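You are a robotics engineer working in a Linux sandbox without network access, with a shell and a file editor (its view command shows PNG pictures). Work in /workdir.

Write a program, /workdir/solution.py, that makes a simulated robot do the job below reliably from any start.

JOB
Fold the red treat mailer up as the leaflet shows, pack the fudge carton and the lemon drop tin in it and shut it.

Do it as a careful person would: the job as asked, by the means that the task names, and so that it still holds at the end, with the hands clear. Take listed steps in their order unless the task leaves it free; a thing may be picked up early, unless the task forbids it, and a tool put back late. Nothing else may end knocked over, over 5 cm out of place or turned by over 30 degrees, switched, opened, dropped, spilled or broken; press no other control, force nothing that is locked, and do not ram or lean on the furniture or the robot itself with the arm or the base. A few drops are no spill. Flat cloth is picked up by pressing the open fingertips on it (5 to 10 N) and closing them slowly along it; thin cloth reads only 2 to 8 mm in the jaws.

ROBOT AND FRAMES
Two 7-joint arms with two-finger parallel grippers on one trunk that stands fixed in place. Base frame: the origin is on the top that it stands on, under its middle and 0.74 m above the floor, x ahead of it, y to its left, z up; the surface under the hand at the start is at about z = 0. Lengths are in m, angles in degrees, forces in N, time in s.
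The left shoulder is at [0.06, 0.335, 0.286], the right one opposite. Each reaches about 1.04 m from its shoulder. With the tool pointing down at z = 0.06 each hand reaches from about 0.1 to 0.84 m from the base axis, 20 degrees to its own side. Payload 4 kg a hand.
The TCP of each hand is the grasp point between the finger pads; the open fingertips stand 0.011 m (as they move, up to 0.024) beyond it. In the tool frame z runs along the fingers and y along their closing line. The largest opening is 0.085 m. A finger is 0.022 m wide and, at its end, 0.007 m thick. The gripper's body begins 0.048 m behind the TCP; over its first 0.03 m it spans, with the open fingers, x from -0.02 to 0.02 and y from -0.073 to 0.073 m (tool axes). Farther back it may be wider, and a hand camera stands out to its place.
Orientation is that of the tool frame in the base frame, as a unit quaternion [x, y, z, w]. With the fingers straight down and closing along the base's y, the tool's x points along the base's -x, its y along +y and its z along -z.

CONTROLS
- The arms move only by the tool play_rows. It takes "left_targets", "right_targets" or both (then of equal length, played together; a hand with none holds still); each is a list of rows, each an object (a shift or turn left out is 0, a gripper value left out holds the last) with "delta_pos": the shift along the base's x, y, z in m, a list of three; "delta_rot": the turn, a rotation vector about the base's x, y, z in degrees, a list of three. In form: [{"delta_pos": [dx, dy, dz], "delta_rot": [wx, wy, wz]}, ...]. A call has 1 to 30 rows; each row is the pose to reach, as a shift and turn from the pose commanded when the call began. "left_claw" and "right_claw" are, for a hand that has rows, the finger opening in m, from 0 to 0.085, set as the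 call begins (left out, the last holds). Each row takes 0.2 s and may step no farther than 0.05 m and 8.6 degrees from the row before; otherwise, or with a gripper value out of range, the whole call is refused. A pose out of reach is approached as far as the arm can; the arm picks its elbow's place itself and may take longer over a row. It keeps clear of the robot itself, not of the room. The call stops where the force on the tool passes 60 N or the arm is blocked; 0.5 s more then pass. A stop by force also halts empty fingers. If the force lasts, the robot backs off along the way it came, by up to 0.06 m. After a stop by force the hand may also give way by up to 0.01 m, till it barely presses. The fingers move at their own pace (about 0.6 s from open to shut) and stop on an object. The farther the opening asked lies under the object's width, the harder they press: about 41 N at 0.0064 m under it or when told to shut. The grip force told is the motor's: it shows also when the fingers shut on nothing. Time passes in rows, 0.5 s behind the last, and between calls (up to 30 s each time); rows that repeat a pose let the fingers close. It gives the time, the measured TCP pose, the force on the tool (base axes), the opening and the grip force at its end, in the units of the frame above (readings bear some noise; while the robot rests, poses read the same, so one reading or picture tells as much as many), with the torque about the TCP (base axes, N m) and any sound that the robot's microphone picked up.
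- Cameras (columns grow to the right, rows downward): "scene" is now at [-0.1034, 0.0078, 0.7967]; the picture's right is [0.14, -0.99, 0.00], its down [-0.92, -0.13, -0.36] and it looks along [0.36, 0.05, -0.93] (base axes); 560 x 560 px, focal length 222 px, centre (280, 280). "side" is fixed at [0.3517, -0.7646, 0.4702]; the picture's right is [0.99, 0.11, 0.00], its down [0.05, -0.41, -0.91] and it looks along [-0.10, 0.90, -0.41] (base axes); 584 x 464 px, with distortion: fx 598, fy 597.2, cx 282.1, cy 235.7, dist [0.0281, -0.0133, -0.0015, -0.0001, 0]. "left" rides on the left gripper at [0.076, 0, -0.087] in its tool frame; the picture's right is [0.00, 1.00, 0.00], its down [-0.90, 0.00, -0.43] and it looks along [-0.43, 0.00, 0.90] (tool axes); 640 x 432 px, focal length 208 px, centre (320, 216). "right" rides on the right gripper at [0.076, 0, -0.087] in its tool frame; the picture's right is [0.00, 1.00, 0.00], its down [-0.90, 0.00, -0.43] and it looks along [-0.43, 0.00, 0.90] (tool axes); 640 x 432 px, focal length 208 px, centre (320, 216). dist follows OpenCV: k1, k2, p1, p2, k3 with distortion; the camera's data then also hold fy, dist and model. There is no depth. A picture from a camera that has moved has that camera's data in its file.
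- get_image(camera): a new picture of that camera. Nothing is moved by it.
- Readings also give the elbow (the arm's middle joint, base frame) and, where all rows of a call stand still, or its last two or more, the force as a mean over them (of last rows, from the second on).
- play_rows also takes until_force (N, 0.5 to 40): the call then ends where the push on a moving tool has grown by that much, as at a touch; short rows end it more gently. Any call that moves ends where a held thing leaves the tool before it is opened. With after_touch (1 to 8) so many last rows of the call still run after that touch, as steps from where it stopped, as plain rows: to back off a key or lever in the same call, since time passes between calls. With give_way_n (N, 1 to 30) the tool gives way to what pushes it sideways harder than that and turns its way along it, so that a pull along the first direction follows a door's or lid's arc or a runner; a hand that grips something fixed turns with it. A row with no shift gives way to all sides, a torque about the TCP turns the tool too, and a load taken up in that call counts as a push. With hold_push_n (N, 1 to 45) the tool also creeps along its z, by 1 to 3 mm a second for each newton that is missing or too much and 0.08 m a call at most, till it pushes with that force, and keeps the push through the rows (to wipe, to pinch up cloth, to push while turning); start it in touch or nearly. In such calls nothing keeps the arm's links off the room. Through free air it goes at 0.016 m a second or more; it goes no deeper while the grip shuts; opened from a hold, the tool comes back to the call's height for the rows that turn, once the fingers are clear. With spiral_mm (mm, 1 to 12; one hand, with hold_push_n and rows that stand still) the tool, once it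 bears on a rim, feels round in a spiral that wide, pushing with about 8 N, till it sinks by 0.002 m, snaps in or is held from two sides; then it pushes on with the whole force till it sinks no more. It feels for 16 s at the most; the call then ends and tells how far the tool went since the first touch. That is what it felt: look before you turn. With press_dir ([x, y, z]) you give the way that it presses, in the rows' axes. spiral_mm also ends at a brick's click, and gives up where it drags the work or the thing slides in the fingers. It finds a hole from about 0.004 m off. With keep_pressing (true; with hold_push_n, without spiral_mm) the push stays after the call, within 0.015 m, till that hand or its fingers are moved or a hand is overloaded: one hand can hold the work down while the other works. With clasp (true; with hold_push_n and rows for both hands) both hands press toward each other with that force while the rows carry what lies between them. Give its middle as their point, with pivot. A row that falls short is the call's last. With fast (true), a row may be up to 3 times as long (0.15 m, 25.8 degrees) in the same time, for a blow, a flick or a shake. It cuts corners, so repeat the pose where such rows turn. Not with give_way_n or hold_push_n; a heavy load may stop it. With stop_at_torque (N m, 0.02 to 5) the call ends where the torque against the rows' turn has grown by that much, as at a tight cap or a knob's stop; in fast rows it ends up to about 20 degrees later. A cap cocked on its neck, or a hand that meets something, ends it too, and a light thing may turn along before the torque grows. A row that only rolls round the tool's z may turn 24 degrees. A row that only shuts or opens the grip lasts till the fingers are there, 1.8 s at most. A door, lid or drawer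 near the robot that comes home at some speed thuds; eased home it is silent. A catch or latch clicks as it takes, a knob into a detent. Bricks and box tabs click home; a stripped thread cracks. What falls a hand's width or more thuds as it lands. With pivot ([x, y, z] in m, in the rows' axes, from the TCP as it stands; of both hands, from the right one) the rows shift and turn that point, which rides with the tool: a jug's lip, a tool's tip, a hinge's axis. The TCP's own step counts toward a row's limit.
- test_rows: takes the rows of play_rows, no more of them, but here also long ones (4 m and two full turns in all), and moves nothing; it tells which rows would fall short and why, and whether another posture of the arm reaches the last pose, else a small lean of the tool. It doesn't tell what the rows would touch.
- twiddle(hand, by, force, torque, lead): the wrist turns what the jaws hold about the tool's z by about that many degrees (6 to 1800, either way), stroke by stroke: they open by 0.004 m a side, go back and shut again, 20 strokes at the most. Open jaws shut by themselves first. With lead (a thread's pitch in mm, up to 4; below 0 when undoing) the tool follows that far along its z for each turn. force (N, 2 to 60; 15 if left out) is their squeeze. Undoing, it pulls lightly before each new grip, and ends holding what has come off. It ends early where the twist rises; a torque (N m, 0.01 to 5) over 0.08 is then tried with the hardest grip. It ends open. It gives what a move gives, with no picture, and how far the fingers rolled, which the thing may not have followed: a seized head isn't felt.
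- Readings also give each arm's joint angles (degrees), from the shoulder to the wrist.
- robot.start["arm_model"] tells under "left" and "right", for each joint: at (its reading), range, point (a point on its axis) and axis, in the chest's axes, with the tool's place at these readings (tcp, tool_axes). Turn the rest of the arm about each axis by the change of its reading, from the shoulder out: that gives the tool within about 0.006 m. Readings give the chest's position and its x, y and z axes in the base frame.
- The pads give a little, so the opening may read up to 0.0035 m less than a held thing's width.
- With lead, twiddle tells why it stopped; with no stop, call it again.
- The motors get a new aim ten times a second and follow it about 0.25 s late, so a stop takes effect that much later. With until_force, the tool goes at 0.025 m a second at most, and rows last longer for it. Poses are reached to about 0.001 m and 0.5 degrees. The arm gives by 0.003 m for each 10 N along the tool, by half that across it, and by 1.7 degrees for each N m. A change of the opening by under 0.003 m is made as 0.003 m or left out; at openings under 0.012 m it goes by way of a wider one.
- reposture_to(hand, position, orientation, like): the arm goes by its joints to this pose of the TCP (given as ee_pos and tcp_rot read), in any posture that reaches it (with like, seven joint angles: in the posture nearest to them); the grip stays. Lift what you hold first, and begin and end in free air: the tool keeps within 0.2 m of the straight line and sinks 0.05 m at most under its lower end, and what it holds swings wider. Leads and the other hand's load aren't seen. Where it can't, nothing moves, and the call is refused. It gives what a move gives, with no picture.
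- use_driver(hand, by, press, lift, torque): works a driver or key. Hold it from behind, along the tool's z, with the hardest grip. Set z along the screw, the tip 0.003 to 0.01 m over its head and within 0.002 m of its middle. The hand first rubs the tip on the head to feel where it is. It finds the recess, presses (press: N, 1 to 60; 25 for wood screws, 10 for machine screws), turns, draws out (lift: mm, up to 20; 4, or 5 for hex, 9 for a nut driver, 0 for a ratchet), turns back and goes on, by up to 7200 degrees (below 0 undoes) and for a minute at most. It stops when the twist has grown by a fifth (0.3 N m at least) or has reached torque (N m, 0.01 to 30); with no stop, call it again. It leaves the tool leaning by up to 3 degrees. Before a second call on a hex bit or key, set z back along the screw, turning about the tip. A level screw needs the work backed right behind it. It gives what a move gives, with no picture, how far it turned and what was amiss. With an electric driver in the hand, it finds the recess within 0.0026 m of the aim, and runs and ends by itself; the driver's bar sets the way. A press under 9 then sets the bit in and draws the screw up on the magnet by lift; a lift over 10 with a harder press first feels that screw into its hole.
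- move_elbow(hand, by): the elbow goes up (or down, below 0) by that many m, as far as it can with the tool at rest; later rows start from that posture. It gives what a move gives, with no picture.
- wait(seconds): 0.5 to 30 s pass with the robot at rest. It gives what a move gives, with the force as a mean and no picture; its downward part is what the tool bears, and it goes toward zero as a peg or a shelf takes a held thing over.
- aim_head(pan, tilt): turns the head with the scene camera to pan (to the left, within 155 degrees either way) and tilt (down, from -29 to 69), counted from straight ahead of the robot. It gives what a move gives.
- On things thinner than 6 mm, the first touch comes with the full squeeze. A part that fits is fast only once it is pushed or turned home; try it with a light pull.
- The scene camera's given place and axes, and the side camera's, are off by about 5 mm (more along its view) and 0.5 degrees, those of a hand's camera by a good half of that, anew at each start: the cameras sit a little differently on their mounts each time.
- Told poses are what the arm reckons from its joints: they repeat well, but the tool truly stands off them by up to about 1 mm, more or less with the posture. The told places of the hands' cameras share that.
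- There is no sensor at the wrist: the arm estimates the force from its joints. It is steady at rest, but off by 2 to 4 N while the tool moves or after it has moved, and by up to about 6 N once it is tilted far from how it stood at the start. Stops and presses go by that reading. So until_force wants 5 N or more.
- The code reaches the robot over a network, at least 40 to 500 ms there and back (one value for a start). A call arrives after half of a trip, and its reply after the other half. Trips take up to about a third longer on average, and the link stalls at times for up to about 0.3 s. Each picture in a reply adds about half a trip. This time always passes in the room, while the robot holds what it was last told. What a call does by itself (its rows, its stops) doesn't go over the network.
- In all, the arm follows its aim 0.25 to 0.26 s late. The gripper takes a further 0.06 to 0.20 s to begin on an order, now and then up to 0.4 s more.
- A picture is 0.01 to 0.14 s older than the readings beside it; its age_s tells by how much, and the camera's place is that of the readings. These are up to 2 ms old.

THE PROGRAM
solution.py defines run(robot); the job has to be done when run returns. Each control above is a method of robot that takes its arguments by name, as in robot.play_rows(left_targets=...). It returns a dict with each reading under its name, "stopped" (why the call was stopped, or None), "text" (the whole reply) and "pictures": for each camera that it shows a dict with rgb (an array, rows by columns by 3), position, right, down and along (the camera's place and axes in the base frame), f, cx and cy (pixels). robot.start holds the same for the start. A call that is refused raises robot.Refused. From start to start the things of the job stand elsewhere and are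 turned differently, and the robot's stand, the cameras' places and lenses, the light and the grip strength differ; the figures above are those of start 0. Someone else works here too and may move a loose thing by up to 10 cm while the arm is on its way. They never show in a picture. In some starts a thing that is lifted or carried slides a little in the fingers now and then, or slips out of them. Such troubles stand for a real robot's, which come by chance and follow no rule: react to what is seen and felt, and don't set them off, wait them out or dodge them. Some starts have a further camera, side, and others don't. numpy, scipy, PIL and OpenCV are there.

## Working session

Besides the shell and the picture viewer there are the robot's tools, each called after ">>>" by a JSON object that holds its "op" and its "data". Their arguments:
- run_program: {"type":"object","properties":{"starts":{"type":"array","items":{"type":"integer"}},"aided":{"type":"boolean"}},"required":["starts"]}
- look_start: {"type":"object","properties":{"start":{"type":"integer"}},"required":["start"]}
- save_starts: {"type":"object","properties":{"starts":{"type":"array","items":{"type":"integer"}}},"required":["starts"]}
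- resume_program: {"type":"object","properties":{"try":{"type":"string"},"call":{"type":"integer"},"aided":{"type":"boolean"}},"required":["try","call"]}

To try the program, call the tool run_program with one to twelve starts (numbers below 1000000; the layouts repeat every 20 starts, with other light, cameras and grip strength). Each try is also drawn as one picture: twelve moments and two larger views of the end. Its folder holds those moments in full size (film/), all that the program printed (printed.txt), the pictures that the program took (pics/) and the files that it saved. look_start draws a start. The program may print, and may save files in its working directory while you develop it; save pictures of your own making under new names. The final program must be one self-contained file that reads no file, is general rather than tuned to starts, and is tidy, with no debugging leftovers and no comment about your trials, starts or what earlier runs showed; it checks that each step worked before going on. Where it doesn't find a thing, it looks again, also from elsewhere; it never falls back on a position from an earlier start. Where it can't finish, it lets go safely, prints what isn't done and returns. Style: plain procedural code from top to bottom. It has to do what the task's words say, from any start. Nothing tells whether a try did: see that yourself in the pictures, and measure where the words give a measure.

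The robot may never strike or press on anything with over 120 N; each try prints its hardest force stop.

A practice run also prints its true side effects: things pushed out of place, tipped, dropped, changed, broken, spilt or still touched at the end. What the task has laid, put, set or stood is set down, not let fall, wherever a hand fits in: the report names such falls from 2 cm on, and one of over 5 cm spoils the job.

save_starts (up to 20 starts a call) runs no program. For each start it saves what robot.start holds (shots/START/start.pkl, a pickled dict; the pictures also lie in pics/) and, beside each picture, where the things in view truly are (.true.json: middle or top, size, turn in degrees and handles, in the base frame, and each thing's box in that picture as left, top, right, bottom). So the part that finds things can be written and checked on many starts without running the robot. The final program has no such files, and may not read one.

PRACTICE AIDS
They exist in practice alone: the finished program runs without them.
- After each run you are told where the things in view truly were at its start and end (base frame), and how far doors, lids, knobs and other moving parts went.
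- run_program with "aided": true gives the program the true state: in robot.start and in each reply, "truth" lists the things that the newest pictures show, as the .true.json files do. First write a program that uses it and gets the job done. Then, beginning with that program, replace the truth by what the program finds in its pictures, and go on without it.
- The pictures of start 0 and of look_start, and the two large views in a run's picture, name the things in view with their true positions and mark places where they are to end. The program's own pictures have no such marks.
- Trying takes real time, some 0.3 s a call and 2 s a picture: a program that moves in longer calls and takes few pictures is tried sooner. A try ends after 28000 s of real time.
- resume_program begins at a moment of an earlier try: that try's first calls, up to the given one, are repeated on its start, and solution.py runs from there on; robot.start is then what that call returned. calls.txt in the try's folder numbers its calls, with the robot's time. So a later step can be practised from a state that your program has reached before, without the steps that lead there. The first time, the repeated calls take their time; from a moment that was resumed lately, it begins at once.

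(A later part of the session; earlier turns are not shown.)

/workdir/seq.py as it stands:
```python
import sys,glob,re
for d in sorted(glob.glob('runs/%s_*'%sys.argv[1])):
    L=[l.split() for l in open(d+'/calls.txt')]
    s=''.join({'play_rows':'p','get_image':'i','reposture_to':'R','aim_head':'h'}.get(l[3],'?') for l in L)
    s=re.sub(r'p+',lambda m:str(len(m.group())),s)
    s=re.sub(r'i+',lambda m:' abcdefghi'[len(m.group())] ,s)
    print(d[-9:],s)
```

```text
truly, parts that move: red treat mailer left inner wall turns from 90 (shut) to 0 (open) degrees: -0 at the start, -0 to 110 on the way, 87.4 at the end; red treat mailer front wall turns from 90 (shut) to 0 (open) degrees: 0 at the start, 0 to 145.1 on the way, 89.3 at the end; red treat mailer right front ear turns from 90 (shut) to 0 (open) degrees: -0 at the start, -24.5 to 163.1 on the way, 89.4 at the end; red treat mailer right outer wall turns from 90 (shut) to 0 (open) degrees: -0 at the start, -0.1 to 90.5 on the way, 89.5 at the end; red treat mailer left wall top turns from 90 (shut) to 0 (open) degrees: -0 at the start, -0 to 98.6 on the way, 91.9 at the end; red treat mailer left back ear turns from 90 (shut) to 0 (open) degrees: 0 at the start, -9.1 to 144.4 on the way, 89.4 at the end; red treat mailer right wall top turns from 90 (shut) to 0 (open) degrees: -0 at the start, -0.9 to 98.5 on the way, 91.7 at the end; red treat mailer back wall turns from 90 (shut) to 0 (open) degrees: -0 at the start, -0 to 140.5 on the way, 91.2 at the end
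The mailer is folded, packed and shut.

start 2178: the program ran to its end; ended at 658 s after 401 calls; force stops 0; side effects: none; picture: runs/103_start2178/film.png
truly, at the start (base frame, m): red treat mailer middle [0.546, 0.045, 0.002], turned 155.0 degrees; fudge carton middle [0.248, -0.135, 0.009], turned -148.0 degrees; red treat mailer inside top [0.545, 0.042, 0.003], turned 155.0 degrees; lemon drop tin middle [0.225, 0.217, 0.009], turned 30.0 degrees; red treat mailer right front ear middle [0.477, 0.164, 0.002], turned to -0.0 degrees (shut 90.0, open 0.0); red treat mailer lid middle [0.48, -0.099, 0.002], turned to -0.0 degrees (shut 90.0, open 0.0); red treat mailer right lid wing middle [0.386, -0.056, 0.002], turned to 0.0 degrees (shut 90.0, open 0.0); red treat mailer tuck flap middle [0.448, -0.168, 0.002], turned to -0.0 degrees (shut 90.0, open 0.0); red treat mailer back wall middle [0.513, -0.028, 0.002], turned to -0.0 degrees (shut 90.0, open 0.0); red treat mailer right wall top middle [0.406, 0.11, 0.002], turned to -0.0 degrees (shut 90.0, open 0.0); red treat mailer right outer wall middle [0.435, 0.097, 0.002], turned to -0.0 degrees (shut 90.0, open 0.0); red treat mailer front wall middle [0.58, 0.118, 0.002], turned to 0.0 degrees (shut 90.0, open 0.0); red treat mailer right inner wall middle [0.377, 0.124, 0.002], turned to -0.0 degrees (shut 90.0, open 0.0); mailer leaflet middle [0.48, -0.33, 0.133], turned 180.0 degrees; red treat mailer right back ear middle [0.411, 0.021, 0.002], turned to 0.0 degrees (shut 90.0, open 0.0); red treat mailer left lid wing middle [0.573, -0.143, 0.002], turned to 0.0 degrees (shut 90.0, open 0.0)
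truly, at the end (base frame, m): red treat mailer middle [0.427, 0.074, 0.002], turned 0.0 degrees; fudge carton middle [0.454, 0.09, 0.012], turned 180.0 degrees; red treat mailer inside top [0.427, 0.078, 0.003], turned 0.0 degrees; red treat mailer left wall top middle [0.336, 0.073, 0.059], turned to 91.3 degrees (shut 90.0, open 0.0); red treat mailer left back ear middle [0.336, 0.101, 0.029], turned to 89.4 degrees (shut 90.0, open 0.0); red treat mailer left lid wing middle [0.344, 0.074, 0.036], turned to 88.9 degrees (shut 90.0, open 0.0); red treat mailer lid middle [0.427, 0.074, 0.057], turned to 91.5 degrees (shut 90.0, open 0.0); red treat mailer left inner wall middle [0.34, 0.073, 0.031], turned to 88.0 degrees (shut 90.0, open 0.0); red treat mailer left outer wall middle [0.333, 0.073, 0.031], turned to 89.5 degrees (shut 90.0, open 0.0); red treat mailer back wall middle [0.426, 0.125, 0.031], turned to 91.2 degrees (shut 90.0, open 0.0); red treat mailer left front ear middle [0.337, 0.044, 0.029], turned to 89.4 degrees (shut 90.0, open 0.0); red treat mailer tuck flap middle [0.427, 0.025, 0.029], turned to 88.1 degrees (shut 90.0, open 0.0); red treat mailer front wall middle [0.427, 0.022, 0.03], turned to 89.3 degrees (shut 90.0, open 0.0); red treat mailer right wall top middle [0.517, 0.074, 0.059], turned to 91.3 degrees (shut 90.0, open 0.0); mailer leaflet middle [0.48, -0.33, 0.133], turned 180.0 degrees; red treat mailer right lid wing middle [0.509, 0.075, 0.036], turned to 88.9 degrees (shut 90.0, open 0.0)
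truly, parts that move: red treat mailer right front ear turns from 90 (shut) to 0 (open) degrees: -0 at the start, -27.9 to 161.6 on the way, 89.4 at the end; red treat mailer lid turns from 90 (shut) to 0 (open) degrees: -0 at the start, -17.5 to 91.5 on the way, 91.5 at the end; red treat mailer right lid wing turns from 90 (shut) to 0 (open) degrees: 0 at the start, -0.3 to 157 on the way, 88.9 at the end; red treat mailer tuck flap turns from 90 (shut) to 0 (open) degrees: -0 at the start, -2.2 to 118.6 on the way, 88.1 at the end; red treat mailer back wall turns from 90 (shut) to 0 (open) degrees: -0 at the start, -0 to 140.8 on the way, 91.2 at the end; red treat mailer right wall top turns from 90 (shut) to 0 (open) degrees: -0 at the start, -1 to 98.7 on the way, 91.3 at the end; red treat mailer right outer wall turns from 90 (shut) to 0 (open) degrees: -0 at the start, -0.7 to 90.5 on the way, 89.5 at the end; red treat mailer front wall turns from 90 (shut) to 0 (open) degrees: 0 at the start, 0 to 146.6 on the way, 89.3 at the end
The mailer is folded, packed and shut.

start 2183: the program ran to its end; ended at 596 s after 393 calls; force stops 0; side effects: none; picture: runs/103_start2183/film.png
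truly, at the start (base frame, m): red treat mailer middle [0.322, 0.154, 0.002], turned 83.0 degrees; fudge carton middle [0.222, -0.066, 0.009], turned -23.0 degrees; red treat mailer inside top [0.318, 0.154, 0.003], turned 83.0 degrees; lemon drop tin middle [0.216, -0.198, 0.009], turned 118.0 degrees; red treat mailer right front ear middle [0.415, 0.255, 0.002], turned to -0.0 degrees (shut 90.0, open 0.0); red treat mailer right wall top middle [0.342, 0.307, 0.002], turned to -0.0 degrees (shut 90.0, open 0.0); red treat mailer right outer wall middle [0.338, 0.275, 0.002], turned to -0.0 degrees (shut 90.0, open 0.0); red treat mailer right inner wall middle [0.346, 0.338, 0.002], turned to -0.0 degrees (shut 90.0, open 0.0); red treat mailer front wall middle [0.402, 0.143, 0.002], turned to 0.0 degrees (shut 90.0, open 0.0); mailer leaflet middle [0.658, 0.115, 0.133], turned -82.0 degrees; red treat mailer left front ear middle [0.387, 0.032, 0.002], turned to -0.0 degrees (shut 90.0, open 0.0); red treat mailer left inner wall middle [0.299, -0.031, 0.002], turned to -0.0 degrees (shut 90.0, open 0.0); red treat mailer left wall top middle [0.303, 0.0, 0.002], turned to -0.0 degrees (shut 90.0, open 0.0); red treat mailer right back ear middle [0.258, 0.275, 0.002], turned to 0.0 degrees (shut 90.0, open 0.0); red treat mailer left outer wall middle [0.307, 0.032, 0.002], turned to -0.0 degrees (shut 90.0, open 0.0); red treat mailer back wall middle [0.242, 0.164, 0.002], turned to -0.0 degrees (shut 90.0, open 0.0)
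truly, at the end (base frame, m): red treat mailer middle [0.393, -0.014, 0.002], turned -179.0 degrees; fudge carton middle [0.422, -0.032, 0.012], turned 0.0 degrees; red treat mailer inside top [0.393, -0.018, 0.003], turned -179.0 degrees; lemon drop tin middle [0.345, -0.014, 0.012], turned 81.0 degrees; red treat mailer right wall top middle [0.303, -0.016, 0.06], turned to 90.8 degrees (shut 90.0, open 0.0); red treat mailer back wall middle [0.394, -0.065, 0.031], turned to 91.2 degrees (shut 90.0, open 0.0); red treat mailer lid middle [0.393, -0.015, 0.057], turned to 91.5 degrees (shut 90.0, open 0.0); red treat mailer right back ear middle [0.303, -0.044, 0.029], turned to 89.4 degrees (shut 90.0, open 0.0); red treat mailer right lid wing middle [0.311, -0.017, 0.036], turned to 89.1 degrees (shut 90.0, open 0.0); red treat mailer front wall middle [0.392, 0.037, 0.03], turned to 89.3 degrees (shut 90.0, open 0.0); red treat mailer tuck flap middle [0.392, 0.034, 0.029], turned to 88.0 degrees (shut 90.0, open 0.0); red treat mailer right inner wall middle [0.307, -0.016, 0.031], turned to 88.5 degrees (shut 90.0, open 0.0); red treat mailer right outer wall middle [0.299, -0.016, 0.031], turned to 89.5 degrees (shut 90.0, open 0.0); red treat mailer right front ear middle [0.302, 0.014, 0.029], turned to 89.4 degrees (shut 90.0, open 0.0); red treat mailer left wall top middle [0.483, -0.013, 0.059], turned to 92.4 degrees (shut 90.0, open 0.0); red treat mailer left back ear middle [0.483, -0.042, 0.029], turned to 89.5 degrees (shut 90.0, open 0.0)
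truly, parts that move: red treat mailer right front ear turns from 90 (shut) to 0 (open) degrees: -0 at the start, -26.4 to 163.1 on the way, 89.4 at the end; red treat mailer right wall top turns from 90 (shut) to 0 (open) degrees: -0 at the start, -1 to 98.9 on the way, 90.8 at the end; red treat mailer right outer wall turns from 90 (shut) to 0 (open) degrees: -0 at the start, -0.5 to 90.5 on the way, 89.5 at the end; red treat mailer right inner wall turns from 90 (shut) to 0 (open) degrees: -0 at the start, -0 to 110.4 on the way, 88.5 at the end; red treat mailer front wall turns from 90 (shut) to 0 (open) degrees: 0 at the start, 0 to 145.8 on the way, 89.3 at the end; red treat mailer left front ear turns from 90 (shut) to 0 (open) degrees: -0 at the start, -26.4 to 159 on the way, 89.4 at the end; red treat mailer left inner wall turns from 90 (shut) to 0 (open) degrees: -0 at the start, -0 to 99.7 on the way, 86.9 at the end; red treat mailer left wall top turns from 90 (shut) to 0 (open) degrees: -0 at the start, -0 to 98.7 on the way, 92.4 at the end
The mailer is folded, packed and shut.

start 2204: the program ran to its end; ended at 650 s after 388 calls; force stops 0; side effects: none; picture: runs/103_start2204/film.png
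truly, at the start (base frame, m): red treat mailer middle [0.285, -0.172, 0.002], turned 70.0 degrees; fudge carton middle [0.381, 0.161, 0.009], turned 78.0 degrees; red treat mailer inside top [0.281, -0.171, 0.003], turned 70.0 degrees; lemon drop tin middle [0.249, 0.097, 0.009], turned -16.0 degrees; red treat mailer front wall middle [0.36, -0.2, 0.002], turned to 0.0 degrees (shut 90.0, open 0.0); red treat mailer left front ear middle [0.321, -0.305, 0.002], turned to -0.0 degrees (shut 90.0, open 0.0); red treat mailer right front ear middle [0.398, -0.094, 0.002], turned to -0.0 degrees (shut 90.0, open 0.0); red treat mailer right inner wall middle [0.349, 0.003, 0.002], turned to -0.0 degrees (shut 90.0, open 0.0); red treat mailer right wall top middle [0.339, -0.027, 0.002], turned to -0.0 degrees (shut 90.0, open 0.0); red treat mailer right outer wall middle [0.327, -0.057, 0.002], turned to -0.0 degrees (shut 90.0, open 0.0); red treat mailer left outer wall middle [0.243, -0.287, 0.002], turned to -0.0 degrees (shut 90.0, open 0.0); red treat mailer left wall top middle [0.232, -0.317, 0.002], turned to -0.0 degrees (shut 90.0, open 0.0); red treat mailer right back ear middle [0.25, -0.039, 0.002], turned to 0.0 degrees (shut 90.0, open 0.0); red treat mailer left inner wall middle [0.221, -0.347, 0.002], turned to -0.0 degrees (shut 90.0, open 0.0); red treat mailer back wall middle [0.209, -0.144, 0.002], turned to -0.0 degrees (shut 90.0, open 0.0); red treat mailer left back ear middle [0.172, -0.25, 0.002], turned to 0.0 degrees (shut 90.0, open 0.0)
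truly, at the end (base frame, m): red treat mailer middle [0.395, 0.013, 0.002], turned 0.0 degrees; fudge carton middle [0.421, 0.04, 0.012], turned 180.0 degrees; red treat mailer inside top [0.395, 0.017, 0.003], turned 0.0 degrees; lemon drop tin middle [0.343, 0.013, 0.012], turned 35.0 degrees; red treat mailer left wall top middle [0.304, 0.013, 0.059], turned to 92.7 degrees (shut 90.0, open 0.0); red treat mailer back wall middle [0.395, 0.064, 0.031], turned to 91.2 degrees (shut 90.0, open 0.0); red treat mailer lid middle [0.395, 0.014, 0.057], turned to 91.5 degrees (shut 90.0, open 0.0); red treat mailer left back ear middle [0.305, 0.042, 0.029], turned to 89.5 degrees (shut 90.0, open 0.0); red treat mailer left lid wing middle [0.313, 0.015, 0.036], turned to 90.4 degrees (shut 90.0, open 0.0); red treat mailer front wall middle [0.394, -0.039, 0.03], turned to 89.2 degrees (shut 90.0, open 0.0); red treat mailer tuck flap middle [0.394, -0.036, 0.029], turned to 88.1 degrees (shut 90.0, open 0.0); red treat mailer left inner wall middle [0.308, 0.013, 0.031], turned to 86.6 degrees (shut 90.0, open 0.0); red treat mailer left outer wall middle [0.301, 0.013, 0.031], turned to 89.5 degrees (shut 90.0, open 0.0); red treat mailer left front ear middle [0.304, -0.016, 0.029], turned to 89.4 degrees (shut 90.0, open 0.0); red treat mailer right wall top middle [0.485, 0.013, 0.059], turned to 91.8 degrees (shut 90.0, open 0.0); red treat mailer right back ear middle [0.485, 0.041, 0.029], turned to 89.4 degrees (shut 90.0, open 0.0)
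truly, parts that move: red treat mailer front wall turns from 90 (shut) to 0 (open) degrees: 0 at the start, 0 to 145.9 on the way, 89.2 at the end; red treat mailer left front ear turns from 90 (shut) to 0 (open) degrees: -0 at the start, -26.8 to 159.6 on the way, 89.4 at the end; red treat mailer right front ear turns from 90 (shut) to 0 (open) degrees: -0 at the start, -26.8 to 160.4 on the way, 89.4 at the end; red treat mailer right inner wall turns from 90 (shut) to 0 (open) degrees: -0 at the start, -0 to 109.6 on the way, 87.5 at the end; red treat mailer right wall top turns from 90 (shut) to 0 (open) degrees: -0 at the start, -1 to 99 on the way, 91.8 at the end; red treat mailer right outer wall turns from 90 (shut) to 0 (open) degrees: -0 at the start, -0.3 to 90.5 on the way, 89.5 at the end; red treat mailer left outer wall turns from 90 (shut) to 0 (open) degrees: -0 at the start, -0 to 90.5 on the way, 89.5 at the end; red treat mailer left wall top turns from 90 (shut) to 0 (open) degrees: -0 at the start, -0 to 98.6 on the way, 92.7 at the end
The mailer is folded, packed and shut.

start 2237: the program ran to its end; ended at 619 s after 388 calls; force stops 0; side effects: none; picture: runs/103_start2237/film.png
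truly, at the start (base frame, m): red treat mailer middle [0.271, 0.098, 0.002], turned -82.0 degrees; fudge carton middle [0.256, -0.17, 0.009], turned -50.0 degrees; red treat mailer inside top [0.275, 0.098, 0.003], turned -82.0 degrees; lemon drop tin middle [0.398, -0.135, 0.009], turned 88.0 degrees; mailer leaflet middle [0.692, 0.151, 0.133], turned -88.0 degrees; red treat mailer tuck flap middle [0.503, 0.131, 0.002], turned to -0.0 degrees (shut 90.0, open 0.0); red treat mailer lid middle [0.428, 0.12, 0.002], turned to -0.0 degrees (shut 90.0, open 0.0); red treat mailer left lid wing middle [0.414, 0.222, 0.002], turned to 0.0 degrees (shut 90.0, open 0.0); red treat mailer right lid wing middle [0.443, 0.018, 0.002], turned to 0.0 degrees (shut 90.0, open 0.0); red treat mailer back wall middle [0.35, 0.109, 0.002], turned to -0.0 degrees (shut 90.0, open 0.0); red treat mailer left back ear middle [0.333, 0.22, 0.002], turned to 0.0 degrees (shut 90.0, open 0.0); red treat mailer right back ear middle [0.365, -0.002, 0.002], turned to 0.0 degrees (shut 90.0, open 0.0); red treat mailer right inner wall middle [0.297, -0.087, 0.002], turned to -0.0 degrees (shut 90.0, open 0.0); red treat mailer left outer wall middle [0.253, 0.219, 0.002], turned to -0.0 degrees (shut 90.0, open 0.0); red treat mailer right wall top middle [0.292, -0.056, 0.002], turned to -0.0 degrees (shut 90.0, open 0.0); red treat mailer left wall top middle [0.249, 0.251, 0.002], turned to -0.0 degrees (shut 90.0, open 0.0)
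truly, at the end (base frame, m): red treat mailer middle [0.396, -0.014, 0.002], turned 180.0 degrees; fudge carton middle [0.423, -0.042, 0.012], turned -1.0 degrees; red treat mailer inside top [0.396, -0.018, 0.003], turned 180.0 degrees; lemon drop tin middle [0.348, -0.022, 0.012], turned 60.0 degrees; red treat mailer right wall top middle [0.305, -0.014, 0.06], turned to 90.4 degrees (shut 90.0, open 0.0); red treat mailer back wall middle [0.395, -0.065, 0.031], turned to 91.2 degrees (shut 90.0, open 0.0); red treat mailer lid middle [0.396, -0.015, 0.057], turned to 91.5 degrees (shut 90.0, open 0.0); red treat mailer right back ear middle [0.305, -0.043, 0.029], turned to 89.4 degrees (shut 90.0, open 0.0); red treat mailer right lid wing middle [0.313, -0.015, 0.036], turned to 88.9 degrees (shut 90.0, open 0.0); red treat mailer front wall middle [0.396, 0.038, 0.03], turned to 89.3 degrees (shut 90.0, open 0.0); red treat mailer tuck flap middle [0.396, 0.035, 0.029], turned to 88.1 degrees (shut 90.0, open 0.0); red treat mailer right inner wall middle [0.309, -0.014, 0.031], turned to 88.9 degrees (shut 90.0, open 0.0); red treat mailer right front ear middle [0.306, 0.015, 0.029], turned to 89.4 degrees (shut 90.0, open 0.0); red treat mailer right outer wall middle [0.302, -0.014, 0.031], turned to 89.5 degrees (shut 90.0, open 0.0); red treat mailer left wall top middle [0.486, -0.015, 0.06], turned to 90.4 degrees (shut 90.0, open 0.0); red treat mailer left back ear middle [0.486, -0.043, 0.029], turned to 89.4 degrees (shut 90.0, open 0.0)
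truly, parts that move: red treat mailer tuck flap turns from 90 (shut) to 0 (open) degrees: -0 at the start, -2 to 117.5 on the way, 88.1 at the end; red treat mailer lid turns from 90 (shut) to 0 (open) degrees: -0 at the start, -16.1 to 91.5 on the way, 91.5 at the end; red treat mailer left lid wing turns from 90 (shut) to 0 (open) degrees: 0 at the start, 0 to 156.8 on the way, 88.9 at the end; red treat mailer right lid wing turns from 90 (shut) to 0 (open) degrees: 0 at the start, -0.6 to 156.3 on the way, 88.9 at the end; red treat mailer back wall turns from 90 (shut) to 0 (open) degrees: -0 at the start, -0 to 139.8 on the way, 91.2 at the end; red treat mailer left back ear turns from 90 (shut) to 0 (open) degrees: 0 at the start, -7.6 to 146.3 on the way, 89.4 at the end; red treat mailer right back ear turns from 90 (shut) to 0 (open) degrees: 0 at the start, -7.6 to 148 on the way, 89.4 at the end; red treat mailer right inner wall turns from 90 (shut) to 0 (open) degrees: -0 at the start, -0 to 111.4 on the way, 88.9 at the end
The mailer is folded, packed and shut.
```

View /workdir/runs/103_start2045/film.png

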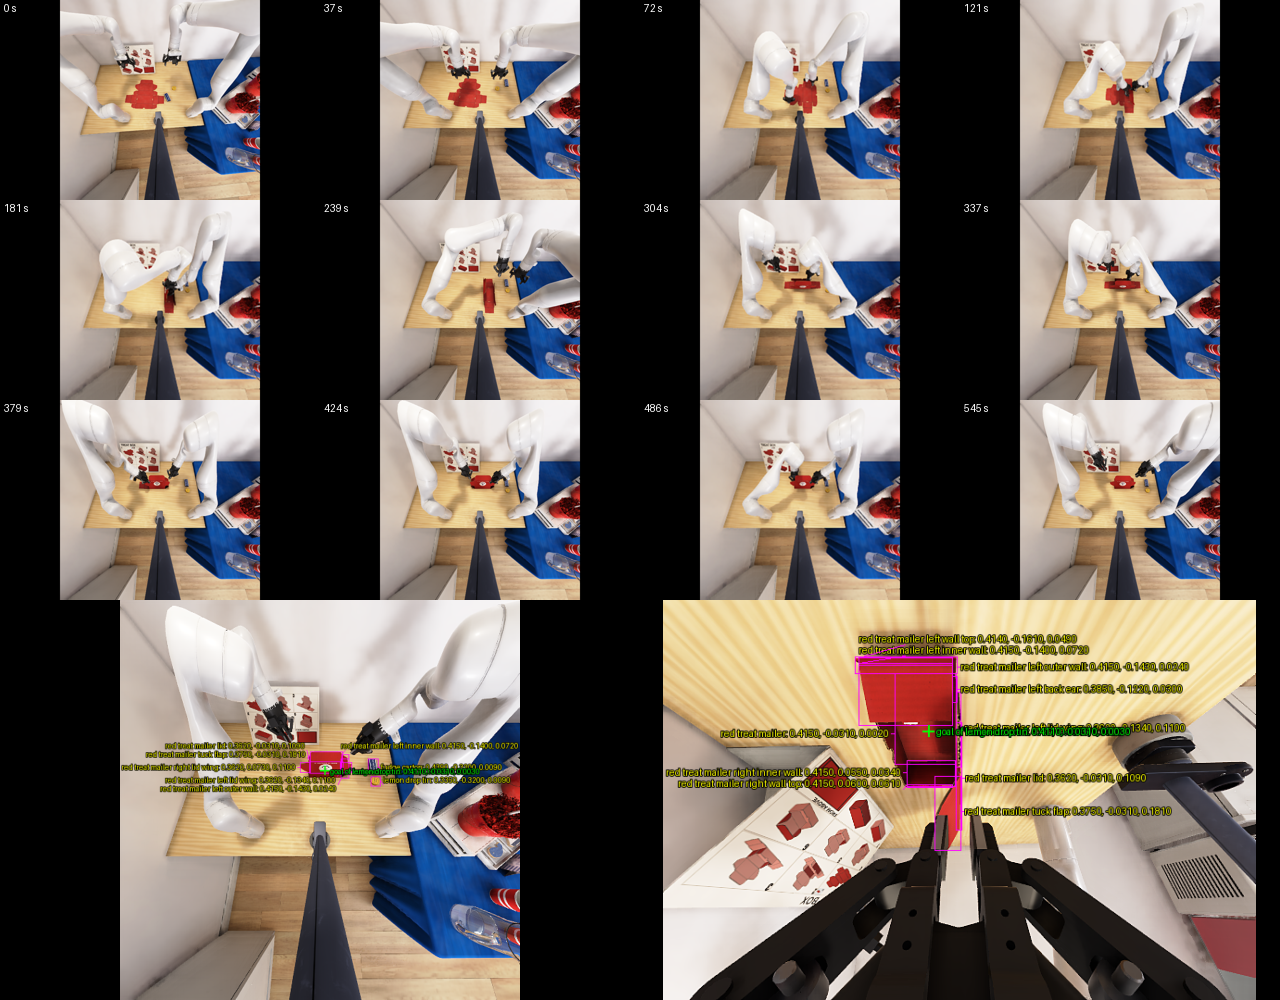

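```bash
cd /workdir && python3 seq.py 103 2>&1 | cut -c1-400 | head -60; ls runs/103_start2045 runs/103_start2045/pics | head -80; cat runs/103_start2045/printed.txt
```

```text
start2000 hRRb1c1c1a7c1a7f1c2cRR1c14a3c12a1R12d5a1R1Rc4cR1c8e5R1c1c8h6c3c6f7c3c6f29c24c5c2a8d2a8d3c5a9c5a2c3c17c
start2021 hRRb1c1c1a7f1c3c1c2cRR1c14a3c12a1R12d5a1R1Rc4cR1c8e5R1c1c8h6c3c6f7c3c6f30c28c5c2a8d2a9d3c5a9c5a2c3c16c
start2045 hRRb1c1c1a7c1a7f1c3cRR1c14a2c12a1R12d5a1R1Rc4cR1c8e5R1c1c8h6c3c6f7c3c6f22c22c22c4
start2066 hRRb1c1c1a7c1a1a1a7f1c3cRR1c14a2c12a1R12d5a1R1Rc4cR1c8e5R1c1c8h6c3c6f7c3c6f29c24c5c2a8d2a8d3c5a9c5a2c3c17c
start2087 hRRb1c1c1a7c1a7f1c2cRR1c14a2c12a1R12d5a1R1Rc4cR1c8e5R1c1c8h6c3c6f7c3c6f30c24c5c2a8d2a9d2c6a9c5a2c3c17c
start2110 hRRb1c1c1a1a1a7c1a7f1c3cRR1c14a2c12a1R12d5a1R1Rc4cR1c8e5R1c1c8h6c3c6f7c3c6f29c26c5c2a8d2a8d2c6a9c5a2c3c17c
start2133 hRRb1c1c1a7f1c2cRR1c14a2c12a1R12d5a1R1Rc4cR1c8e5R1c1c8h6c3c6f7c3c6f30c24c5c2a9d7d2a9d2c5a9c5a2c3c17c
start2154 hRRb1c1c1a7f1c3cRR1c13a3c12a1R12d5a1R1Rc4cR1c8e5R1c1c8h6c3c6f7c3c6f31c24c5c2a9d2a8d2c6a9c5a2c3c17c
start2178 hRRb1c1c2a7c1a7f1c3c1c2cRR1c14a3c13a1R13d5a1R1Rc4cR1c8e5R1c1c8h6c3c6f7c3c6f29c24c5c2a8d2a8d2c5a9c5a2c3c18c
start2183 hRRb1c1c1a7c1a7f1c3cRR1c13a3c12a1R12d5a1R1Rc4cR1c8e5R1c1c8h6c3c6f7c3c6f31c27c5c2a8d2a8d2c5a10c5a2c3c17c
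start2204 hRRb1c1c1a7c1a7f1c3cRR1c14a2c12a1R12d5a1R1Rc4cR1c8e5R1c1c8h6c3c6f7c3c6f29c25c5c2a8d2a8d2c5a9c5a2c3c17c
start2237 hRRb1c1c1a7c1a7f1c3cRR1c14a2c12a1R12d5a1R1Rc4cR1c8e5R1c1c8h6c3c6f7c3c6f29c24c5c2a8d2a8d2c6a9c5a2c3c17c
runs/103_start2045:
calls.txt
film
film.png
pics
printed.txt
solution.py

runs/103_start2045/pics:
000_left.json
000_left.png
000_right.json
000_right.png
000_scene.json
000_scene.png
000_side.json
000_side.png
005_left.json
005_left.png
006_right.json
006_right.png
009_scene.json
009_scene.png
010_left.json
010_left.png
011_right.json
011_right.png
013_scene.json
013_scene.png
014_left.json
014_left.png
015_right.json
015_right.png
017_right.json
017_right.png
028_scene.json
028_scene.png
029_left.json
029_left.png
030_right.json
030_right.png
032_right.json
032_right.png
043_scene.json
043_scene.png
044_left.json
044_left.png
045_right.json
045_right.png
046_scene.json
046_scene.png
047_left.json
047_left.png
048_right.json
048_right.png
051_scene.json
051_scene.png
052_left.json
052_left.png
053_right.json
053_right.png
058_scene.json
058_scene.png
059_left.json
059_left.png
060_right.json
060_right.png
065_scene.json
065_scene.png
066_left.json
066_left.png
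067_right.json
067_right.png
088_scene.json
088_scene.png
091_scene.json
091_scene.png
092_left.json
092_left.png
093_right.json
Stopped because the tab of a side wall does not click home. Not done: folding the mailer up, packing the carton and the tin, shutting the lid.
```

```bash
cd /workdir && grep -n "^def " solution.py | head -120
```

```text
35:def hand_at(side):
40:def unit(angle):
44:def turned(points, angle):
49:def wrap(angle):
53:def orientation(pose):
58:def tip_length(opening):
63:def pose_from(position, rot, near):
71:def measured(hand):
78:def force(hand):
82:def opening(hand):
86:def at(hand, tip, turn, lean=(0, 0), jaws=0.0, nose=(0, 0), frame=None):
96:def raised(pose, by):
100:def in_rows(start, way, speed, count=None):
114:def play(rows, jaws, carrying=False, **options):
148:def go(hand, way, speed=200.0, jaws=None, pause=0.0, **options):
157:def together(rows, jaws=None, **options):
165:def fly(ways, speed=220.0, jaws=None):
179:def set_jaws(hand, width, pause=0.4):
183:def over(hand, pose, height):
190:def press(hand, pose, newtons=25.0):
206:def arm_at(hand, joints):
220:def set_elbow(hand, out, pose=None):
241:def rim(corners):
248:def rectangle(x0, x1, y0, y1):
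279:def sheets(thing, pose, folds):
298:def balanced(rgb):
308:def as_view(camera, picture):
314:def look(*cameras):
318:def project(view, points):
326:def sample(image, pixels, outside=0.0):
330:def faces(view, shape):
335:def silhouette(size, outlines):
342:def colour_map(thing, view):
347:def search(thing, views, around, reach, turns, folds):
371:def edges(thing, view, shape, reach):
394:def fit(thing, views, pose, folds, loose=(), calibrate=False):
434:def lookout(hand, turn=0.0):
440:def holds_card(hand):
444:def survey():
461:def apart(pose, other):
466:def locate(*loose):
483:def measure_fold(name, views=None, angles=range(0, 100, 5)):
496:def check_fold(name):
507:def find_items(names, hands=HANDS):
520:def item_near(view, name, around, reach=115):
532:def seen_from_box(place):
537:def hemmed_in(name):
542:def bare_share(view, side):
552:def choose_side(view):
562:def item_pose(hand, name, place, turn, pitch, roll=0.0):
568:def reach_for(hand, name, place):
582:def pick(hand, name):
609:def carry(hand, way, speed=200.0, **options):
618:def set_down(hand, name, way, pose):
627:def parking_spot(name, lane):
637:def park_items(side):
666:def room_for(hand, poses):
680:def blank_way(start):
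697:def nook_pose(hand, grip, box, gap=0.0, z=0.0):
707:def best_cage(way):
734:def shove_blank():
751:def place_blank():
767:def flap_pose(hand, hinge, out, corner, lean):
772:def hold_pose(hand, spot, turn, lean):
777:def hold_down(hand, pose, newtons=34.0):
787:def behind_flap(hand, hinge, out, length, angle, lean):
793:def peel(hand, hinge, out, length):
816:def raise_flap(name, hand, hinge, out, length, to, pause):
833:def out_of_place():
838:def fold_front_wall():
855:def pull_into_place():
863:def raise_tuck():
880:def drawing_pose(angle):
888:def draw_back_wall():
916:def fold_back_wall():
947:def outside(side, y, z, lean, x=175.0):
952:def wall_grip(side, y=-51.4, z=30.0):
956:def hold_front_wall(side):
969:def let_front_wall_go(side):
974:def lid_grip(side, grip, wall, lid, back=0.0, down=0.0):
985:def hold_lid(side, wall, lid, grip=CORNER):
1003:def move_lid(side, wall, lid, down=0.0):
1011:def let_lid_go(side):
1018:def slide_box(side, *goals):
1032:def turn_box():
1047:def ear_pose(side, name, angle, clear=0.0):
1060:def fold_ears(side):
1084:def fold_all_ears():
1095:def side_pose(side, x, z, lean, aside, jaws=0.0, y=-4.0):
1100:def tilted(pose, side, angle):
1108:def get_under_flap(side):
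1132:def curl_side(side):
1156:def roll_side(side):
1181:def close_side(side):
1197:def hold_side(side):
1212:def fold_sides():
1242:def sweep_rim(side):
1253:def put_in(side, name):
1269:def items_in_box(side):
1281:def out_of_berth(side, name, place):
1287:def drag_item(side, name, place):
1303:def pack_items(side):
1331:def wing_pose(side, angle, clear=0.0):
1341:def fold_wing(side):
1358:def straighten_tuck(side):
1369:def fold_wings(side):
1381:def tuck_pose(hand, lid, fold, reach):
1387:def hinge_pose(side, lean, away=0.0):
1394:def press_lid_home(hand):
1402:def lower_lid(side):
1431:def shut_lid(side):
1455:def let_go():
1469:def run(robot):
```

```bash
cd /workdir && sed -n 1093,1240p solution.py
```

```text
# ---------------------------------------------------------------- the side walls

def side_pose(side, x, z, lean, aside, jaws=0.0, y=-4.0):
    """Fingers astride a side wall, the gripping face of the outer fingertip at x, z; 'aside' clears the lid."""
    return at(hand_at(side), (x * side, y, z), -90, (lean * side, -aside), jaws=jaws, nose=(0, -side * jaws / 2))


def tilted(pose, side, angle):
    """A holding pose after the box has been tipped up about the bottom edge of that end."""
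    yaw = state["box"][2]
    edge = np.r_[state["box"][:2] + 94.0 * side * unit(yaw), 0.0]
    swing = Rotation.from_rotvec(np.r_[unit(yaw + 90), 0.0] * angle * side, degrees=True)
    return pose_from(edge + swing.apply(pose[:3] - edge), swing * orientation(pose), pose[3])


def get_under_flap(side):
    """One hand tips the box by its lid, so that the other can put its fingers under that side's flap."""
    hand, holder = hand_at(side), hand_at(-side)
    for attempt in range(4):
        move_lid(-side, 77, 84, 3)
        grip = state["pose"][holder]
        fly({hand: over(hand, side_pose(side, 236, 13, 27, 0), 50)}, jaws={hand: 0})
        go(holder, [tilted(grip, -side, angle) for angle in (3, 6, 9)], 40.0)
        tipped = abs(measure_fold("floor", angles=side * np.arange(12))) >= 7
        if tipped:
            go(hand, [side_pose(side, 208, 12, 33, 0)], 60.0)
        go(holder, [tilted(grip, -side, angle) for angle in (6, 3, 1.5, 0.5, 0)], 40.0)
        state["folds"]["floor"] = 0
        # Fingers that met the flap's cut edge are pushed aside by it.
        if tipped and holds_card(holder) and np.hypot(*(measured(hand) - state["pose"][hand])[:2]) < 3.5:
            return
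        fly({hand: [side_pose(side, 240, 13, 27, 0), side_pose(side, 240, 90, 20, 0)]}, 100.0)
        let_lid_go(-side)
        locate("back", "lid")
        hold_lid(-side, 77, 84)
        locate()
    raise GiveUp("the fingers do not get under a side flap")


def curl_side(side):
    """Carry that side's flap up and bend it in over the ears."""
    hand, mark = hand_at(side), MARKS[side]

    def way(*knots):
        return [side_pose(side, *knot) for knot in knots]
    for attempt in range(3):
        get_under_flap(side)
        go(hand, way((197, 37, 33, 0), (184, 57, 32, 0), (160, 80, 32, 3), (125, 94, 32, 10), (90, 96, 28, 16),
                     (62, 89, 20, 20)), 80.0)
        move_lid(-side, 87, 92, 3)
        go(hand, way((48, 72, 8, 22), (45, 54, 0, 22), (48, 42, 0, 22), (54, 31, 0, 22), (60, 26, 0, 22)),
           80.0, pause=4.0)
        fly({hand: way((47, 45, 0, 22), (50, 75, 8, 22), (75, 100, 18, 18), (130, 118, 18, 10))}, 110.0)
        state["folds"].update({"top" + mark: 56, "inner" + mark: 30})
        if measure_fold("outer" + mark) >= 25:
            locate("outer" + mark)
            return
        state["folds"].update({"top" + mark: 0, "inner" + mark: 0})
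        fly({hand: way((236, 110, 27, 0))})
        locate()
    raise GiveUp("a side flap does not come up")


def roll_side(side):
    """Roll the inner wall over the ears and pinch it to the outer wall; gives how thick the whole wall then is."""
    hand = hand_at(side)
    fly({hand: [side_pose(side, 165, 80, 42, 4, 85), side_pose(side, 155, 32, 48, 4, 85)]}, jaws={hand: 85})
    go(hand, [side_pose(side, x, z, 48, 4, 85) for x, z in ((124, 21), (114, 28), (105, 32), (95, 34))], 70.0)
    for jaws in (77, 69, 61, 54, 48, 42, 36, 30):
        lean, aside = np.interp(jaws, [12, 42, 50], [0, 38, 48]), np.interp(jaws, [12, 50], [22, 4])
        go(hand, [side_pose(side, 95.5, 34, lean, aside, jaws)], 60.0, jaws=jaws)

    # The tab has to ride over the floor, which takes a pinch low down.
    go(hand, [side_pose(side, 95.5, 28, 9, 20, 30), side_pose(side, 95.5, 20, 0, 22, 30)], 40.0)
    for jaws in (24, 18, 12):
        go(hand, [side_pose(side, 95.5, 20, 0, 22, jaws)], 60.0, jaws=jaws)
    for attempt in range(4):
        set_jaws(hand, 0)
        if opening(hand) < 10.5:
            break
        set_jaws(hand, opening(hand) + 5)
    go(hand, [side_pose(side, 94, 12, 0, 22, 9)], 20.0)
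    thickness = opening(hand)
    go(hand, [side_pose(side, 94.5, 17, 0, 22, 9)], 30.0, jaws=20)
    fly({hand: [side_pose(side, 90, 76, 0, 22)]}, 100.0)
    return thickness


def close_side(side):
    """Roll that side's wall and press it home from above, until its tab clicks into the floor."""
    hand, mark, clicks = hand_at(side), MARKS[side], state["clicks"]
    for attempt in range(3):
        if 8 < roll_side(side) < 10.5:
            set_jaws(hand, 0, 0.2)
            press(hand, side_pose(side, 89, 66, 0, 22), 28)
        fly({hand: [side_pose(side, 89, 80, 0, 22)]})
        state["folds"].update({"outer" + mark: 90, "top" + mark: 94, "inner" + mark: 86})
        if state["clicks"] > clicks:
            return
        fly({hand: [side_pose(side, 150, 118, 18, 10)]})
        locate()
    raise GiveUp("the tab of a side wall does not click home")


def hold_side(side):
    """Pinch a finished side wall."""
    hand = hand_at(side)
    for attempt in range(3):
        set_jaws(hand, 36, 0.2)
        go(hand, [side_pose(side, 90, 80, 0, 22, y=-14), side_pose(side, 90, 30, 0, 22)], 120.0)
        set_jaws(hand, 0)
        if holds_card(hand):
            return
        set_jaws(hand, 50)
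        fly({hand: [side_pose(side, 90, 90, 0, 22, y=-14)]}, 120.0)
        locate()
    raise GiveUp("the side wall does not come into the fingers")


def fold_sides():
    """The hands take turns: one holds the box while the other works on its own end."""
    locate("back", "lid")
    hold_lid(1, 77, 82)
    let_front_wall_go(-1)
    slide_box(1, SIDES_POSE + (0, 30, 0))
    curl_side(-1)
    hold_lid(-1, 87, 92)
    move_lid(1, 87, 92)
    let_lid_go(1)
    slide_box(-1, SIDES_POSE + (0, -30, 0))
    curl_side(1)
    close_side(1)
    hold_side(1)
    move_lid(-1, 89, 90)
    let_lid_go(-1)
    slide_box(1, SIDES_POSE + (0, 30, 0))
    close_side(-1)
    set_jaws("left", 26, 0.2)
    fly({hand_at(end): [raised(state["pose"][hand_at(end)], 55), side_pose(end, 150, 130, 15, 15)] for end in (1, -1)})
    state["folds"].update(back=89.5, lid=0)
    locate("lid")


# ---------------------------------------------------------------- packing

# Where each item is to lie along the box, toward the packing hand's end, and the marks it has to keep between.
BERTHS = {"carton": (25.5, -23.5, 76.0), "tin": (-49.5, -77.0, -16.0)}
```

```bash
cd /workdir && sed -n 225,312p runs/103_start2045/calls.txt | cut -c1-260; ls runs/103_start2045/pics | grep png | tail -22
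```

```text
225 423.8 s get_image
226 424.3 s get_image
227 424.8 s get_image
228 425.4 s get_image
229 425.9 s get_image
230 426.5 s get_image
231 428.8 s play_rows
232 430.9 s play_rows
233 432.4 s play_rows
234 434.0 s play_rows
235 435.5 s play_rows
236 437.0 s play_rows
237 438.6 s play_rows
238 440.1 s play_rows
239 441.7 s play_rows
240 443.3 s play_rows
241 444.9 s play_rows
242 446.4 s play_rows
243 448.0 s play_rows
244 449.5 s play_rows
245 451.4 s play_rows
246 452.8 s play_rows
247 454.4 s play_rows
248 455.8 s play_rows
249 457.2 s play_rows
250 458.7 s play_rows
251 459.7 s play_rows
252 461.1 s play_rows
253 461.5 s get_image
254 462.0 s get_image
255 462.5 s get_image
256 465.0 s play_rows
257 467.1 s play_rows
258 468.6 s play_rows
259 470.2 s play_rows
260 471.7 s play_rows
261 473.2 s play_rows
262 474.8 s play_rows
263 476.4 s play_rows
264 477.9 s play_rows
265 479.5 s play_rows
266 481.3 s play_rows
267 482.8 s play_rows
268 484.4 s play_rows
269 485.9 s play_rows
270 487.6 s play_rows
271 489.0 s play_rows
272 490.6 s play_rows
273 492.1 s play_rows
274 493.7 s play_rows
275 495.2 s play_rows
276 496.2 s play_rows
277 497.9 s play_rows
278 498.2 s get_image
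279 498.7 s get_image
280 499.3 s get_image
281 501.6 s play_rows
282 503.7 s play_rows
283 505.2 s play_rows
284 506.8 s play_rows
285 508.3 s play_rows
286 509.9 s play_rows
287 511.4 s play_rows
288 513.0 s play_rows
289 514.6 s play_rows
290 516.1 s play_rows
291 517.8 s play_rows
292 519.3 s play_rows
293 520.9 s play_rows
294 522.4 s play_rows
295 524.1 s play_rows
296 525.5 s play_rows
297 527.1 s play_rows
298 528.5 s play_rows
299 529.9 s play_rows
300 531.4 s play_rows
301 532.5 s play_rows
302 534.0 s play_rows
303 534.4 s get_image
304 534.9 s get_image
305 535.4 s get_image
306 537.4 s play_rows
307 539.8 s play_rows
308 541.9 s play_rows
309 544.4 s play_rows
230_right.png
238_scene.png
239_left.png
240_right.png
244_scene.png
245_left.png
246_right.png
253_scene.png
254_left.png
255_right.png
256_scene.png
257_left.png
258_right.png
282_scene.png
283_left.png
284_right.png
308_scene.png
309_left.png
310_right.png
334_scene.png
335_left.png
336_right.png
```

```bash
cd /workdir && sed -n 1,34p solution.py && sed -n 100,204p solution.py && sed -n 430,505p solution.py
```

```text
"""Fold the red treat mailer up, pack the fudge carton and the lemon drop tin in it and shut it.

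The order is the leaflet's: front and back wall up, ears in, side walls up and rolled over the ears until their
tabs click, items in, the lid's wings and tuck flap in, lid shut. Card springs back, so each crease is bent well
past its angle and then checked in the pictures. Lengths are in mm, angles in degrees and forces in N.
"""
import re

import numpy as np
import cv2
from scipy.optimize import least_squares
from scipy.spatial.transform import Rotation

# ---------------------------------------------------------------- moving the hands
# A hand pose is [x, y, z, turn, lean_x, lean_y] in the base frame: the TCP, the compass direction of the
# camera side of the hand, and how far the wrist leans toward +x and +y.

HANDS = ("left", "right")
TURN_FROM = {"left": -225.0, "right": -135.0}   # the wrist's travel spans a full turn from here
FINGERS_DOWN = Rotation.from_euler("x", 180, degrees=True)
CARD = 3.1
SHOULDERS = {"left": np.array([60.0, 335.0, 286.0]), "right": np.array([60.0, -335.0, 286.0])}

state = {}


class GiveUp(Exception):
    """A step could not be brought about."""


class Stopped(GiveUp):
    """The robot stopped a move before its end."""


def in_rows(start, way, speed, count=None):
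    """Even steps along the waypoints: 'speed' mm a second at the most, and within a row's turn."""
    knots = np.array([start, *way])
    steps = np.diff(knots, axis=0)
    spin = np.hypot(steps[:, 4], steps[:, 5]) + np.abs(steps[:, 3])
    length = np.maximum(np.linalg.norm(steps[:, :3], axis=1) / (0.2 * speed), spin / 8.2)
    if count is None:
        cuts = np.maximum(np.ceil(length - 1e-6), 1).astype(int)
        return [a + step * (i + 1) / n for a, step, n in zip(knots, steps, cuts) for i in range(n)]
    along = np.r_[0, np.cumsum(length + 1e-6)]
    return [np.array([np.interp(t, along, column) for column in knots.T])
            for t in np.linspace(0, along[-1], count + 1)[1:]]


def play(rows, jaws, carrying=False, **options):
    """Play the hands' rows, 30 to a call; False if the robot stopped them."""
    claws = {hand + "_claw": float(width) / 1000 for hand, width in jaws.items() if width is not None}
    while any(rows.values()):
        count = max(len(in_rows(state["pose"][hand], poses[:1], 240.0)) for hand, poses in rows.items())
        rows = {hand: in_rows(state["pose"][hand], poses[:1], 240.0, count) + poses[1:] for hand, poses in rows.items()}
        targets = {}
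        for hand, poses in rows.items():
            start = state["pose"][hand]
            back = orientation(start).inv()
            targets[hand + "_targets"] = [
                {"delta_pos": ((pose[:3] - start[:3]) / 1000).tolist(),
                 "delta_rot": (orientation(pose) * back).as_rotvec(degrees=True).tolist()} for pose in poses[:30]]
            state["pose"][hand] = poses[:30][-1]
        state["reading"] = state["robot"].play_rows(**targets, **claws, **options)
        stopped, claws = state["reading"]["stopped"], {}
        state["clicks"] += "click" in state["reading"]["text"]
        if not stopped:
            # A hand that fell short of its row goes on from where it got to.
            state["pose"].update({hand: measured(hand) for hand in rows if np.linalg.norm(
                (measured(hand) - state["pose"][hand])[:3]) > 5 + np.linalg.norm(force(hand)) / 1.5})
            rows = {hand: poses[30:] for hand, poses in rows.items()}
            continue
        # A stop leaves both hands where they stand, without any push.
        wanted, state["pose"] = state["pose"], {hand: measured(hand) for hand in HANDS}
        if carrying or "left the tool" not in stopped:
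            return False
        # The robot takes card that both fingers only touched for a load: go on from where it stopped.
        row = re.search(r"row (\d+)", stopped)
        row = min(int(row.group(1)) if row else 30, len(poses[:30])) - 1
        rows = {hand: rows[hand][row:] if hand in rows else [wanted[hand]] * len(poses[row:]) for hand in HANDS}
    return True


def go(hand, way, speed=200.0, jaws=None, pause=0.0, **options):
    """Move one hand along waypoints, then stay there for 'pause' seconds."""
    rows = in_rows(state["pose"][hand], way, speed)
    done = play({hand: rows + rows[-1:] * int(round(pause / 0.2))}, {hand: jaws}, **options)
    if not done and "until_force" not in options:
        raise Stopped("the %s hand was stopped: %s" % (hand, state["reading"]["stopped"]))
    return done


def together(rows, jaws=None, **options):
    """Play rows for one or both hands; the hand with fewer waits for the other."""
    count = max(len(poses) for poses in rows.values())
    rows = {hand: poses + poses[-1:] * (count - len(poses)) for hand, poses in rows.items()}
    if not play(rows, jaws or {}, **options):
        raise Stopped("a hand was stopped on its way: %s" % state["reading"]["stopped"])


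def fly(ways, speed=220.0, jaws=None):
    """Move one or both hands along waypoints that end in free air, and make sure they got there."""
    together({hand: in_rows(state["pose"][hand], way, speed) for hand, way in ways.items()}, jaws)
    for hand, way in ways.items():
        for attempt in range(3):
            off = measured(hand) - way[-1]
            if np.linalg.norm(off[:3]) < 2.0 and np.abs(off[3:]).max() < 1.5:
                break
            if attempt == 2:
                raise GiveUp("the %s hand does not get to its place" % hand)
            state["pose"][hand] = measured(hand)
            go(hand, way[-1:], 100.0)


def set_jaws(hand, width, pause=0.4):
    go(hand, [state["pose"][hand]], jaws=width, pause=pause)


def over(hand, pose, height):
    """Waypoints up to a height, across, and down to the pose."""
    here = state["pose"][hand]
    up, across = raised(here, max(height - here[2], 0)), raised(pose, max(height - pose[2], 0))
    return [up, across, pose]


def press(hand, pose, newtons=25.0):
    """Lower the fingertips onto the card at this pose until the arm's give bears on it with about that force."""
    before = force(hand)[2]
    depth = 1.5 + 0.3 * newtons
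    go(hand, [raised(pose, 3), pose, raised(pose, -depth)], 60.0)
    for attempt in range(3):
        missing = newtons - (force(hand)[2] - before)
        if missing < 0.25 * newtons:
            return True
        depth += min(0.3 * missing, 4.0)
        go(hand, [raised(pose, -depth)], 30.0)
    return False


# ---------------------------------------------------------------- keeping the elbows in
TURNS = {"mailer": range(0, 360, 6), "carton": range(0, 180, 9), "tin": (0,)}
WIDTHS = {"carton": 42.0, "tin": 51.0}


def lookout(hand, turn=0.0):
    """A pose from which the hand's camera overlooks the work."""
    side = 1 if hand == "left" else -1
    return np.array([365.0 - 35.0 * unit(turn)[0], side * 150.0, 250.0, -side * turn, 0.0, 0.0])


def holds_card(hand):
    return 1 < opening(hand) < 12 and state["reading"][hand + "_grasp_force"] > 5


def survey():
    """Find the flat blank, and from several views of it how the cameras really sit on their mounts."""
    state["reading"] = state["robot"].aim_head(pan=0, tilt=68)
    for hand in HANDS:
        set_elbow(hand, 275, lookout(hand, 180))
    views = look(*HANDS)
    for turn in (0, 150, 0):
        fly({hand: [lookout(hand, turn)] for hand in HANDS}, jaws=dict.fromkeys(HANDS, 85))
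        views = look("scene", *HANDS) + views[:2]
        guess, _ = search("mailer", views[:3], TABLE_MIDDLE, TABLE_REACH, TURNS["mailer"], {})
        state["box"], _, shares = fit("mailer", views, guess, {}, calibrate=True)
        if np.sort(shares)[1] > 0.65 and turn == 0:
            return views[0]
        views = views[1:]
    raise GiveUp("the flat mailer is not to be seen")


def apart(pose, other):
    """How far two poses of the mailer differ, a turn counting by what it moves the mailer's ends."""
    return np.hypot(*(pose - other)[:2]) + 2 * abs(wrap(pose[2] - other[2]))


def locate(*loose):
    """Measure the mailer's pose and the folds named; gives how far it lies from where it was thought to be."""
    expected, folds = state["box"], state["folds"]
    for attempt in range(3):
        views = look("scene", *HANDS)
        turns = TURNS["mailer"] if attempt else range(-36, 37, 6)
        found, _ = search("mailer", views[:1], expected, (130, 130), turns, folds)
        pose, bent, shares = max((fit("mailer", views, start, folds, loose) for start in (expected, found)),
                                 key=lambda result: result[2].sum() + result[2][0])
        if shares.max() > 0.5 or shares.sum() > 0.9:
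            pose[2] = expected[2] + wrap(pose[2] - expected[2])
            state.update(box=pose, folds=bent)
            return apart(pose, expected)
        fly({hand: [raised(state["pose"][hand], 0 if holds_card(hand) else 70)] for hand in HANDS})
    raise GiveUp("the mailer is not to be seen")


def measure_fold(name, views=None, angles=range(0, 100, 5)):
    """Note and give the angle of a fold at which the mailer's silhouette takes in the most red and the least else."""
    shapes = [sheets("mailer", state["box"], {**state["folds"], name: angle}) for angle in angles]
    scores = np.zeros(len(shapes))
    for view in views or look("scene", *HANDS):
        size = np.linalg.norm(view["place"] - np.r_[state["box"][:2], 0]) / view["f"]
        red = ((colour_map("mailer", view) >= 1) - 0.5) * size ** 2
        scores += [np.sum(red * silhouette(red.shape, [project(view, face) for face in faces(view, shape)]))
                   for shape in shapes]
    state["folds"][name] = angles[scores.argmax()]
    return state["folds"][name]


def check_fold(name):
    """Measure a fold from the head, and once more if the mailer turns out to have slid under the holding hand."""
    views = look("scene")
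    measure_fold(name, views)
    found, _ = search("mailer", views, state["box"], (130, 130), range(-36, 37, 6), state["folds"])
    if apart(found, state["box"]) > 10:
        locate(name)
        measure_fold(name, look("scene"))
    return state["folds"][name]
```

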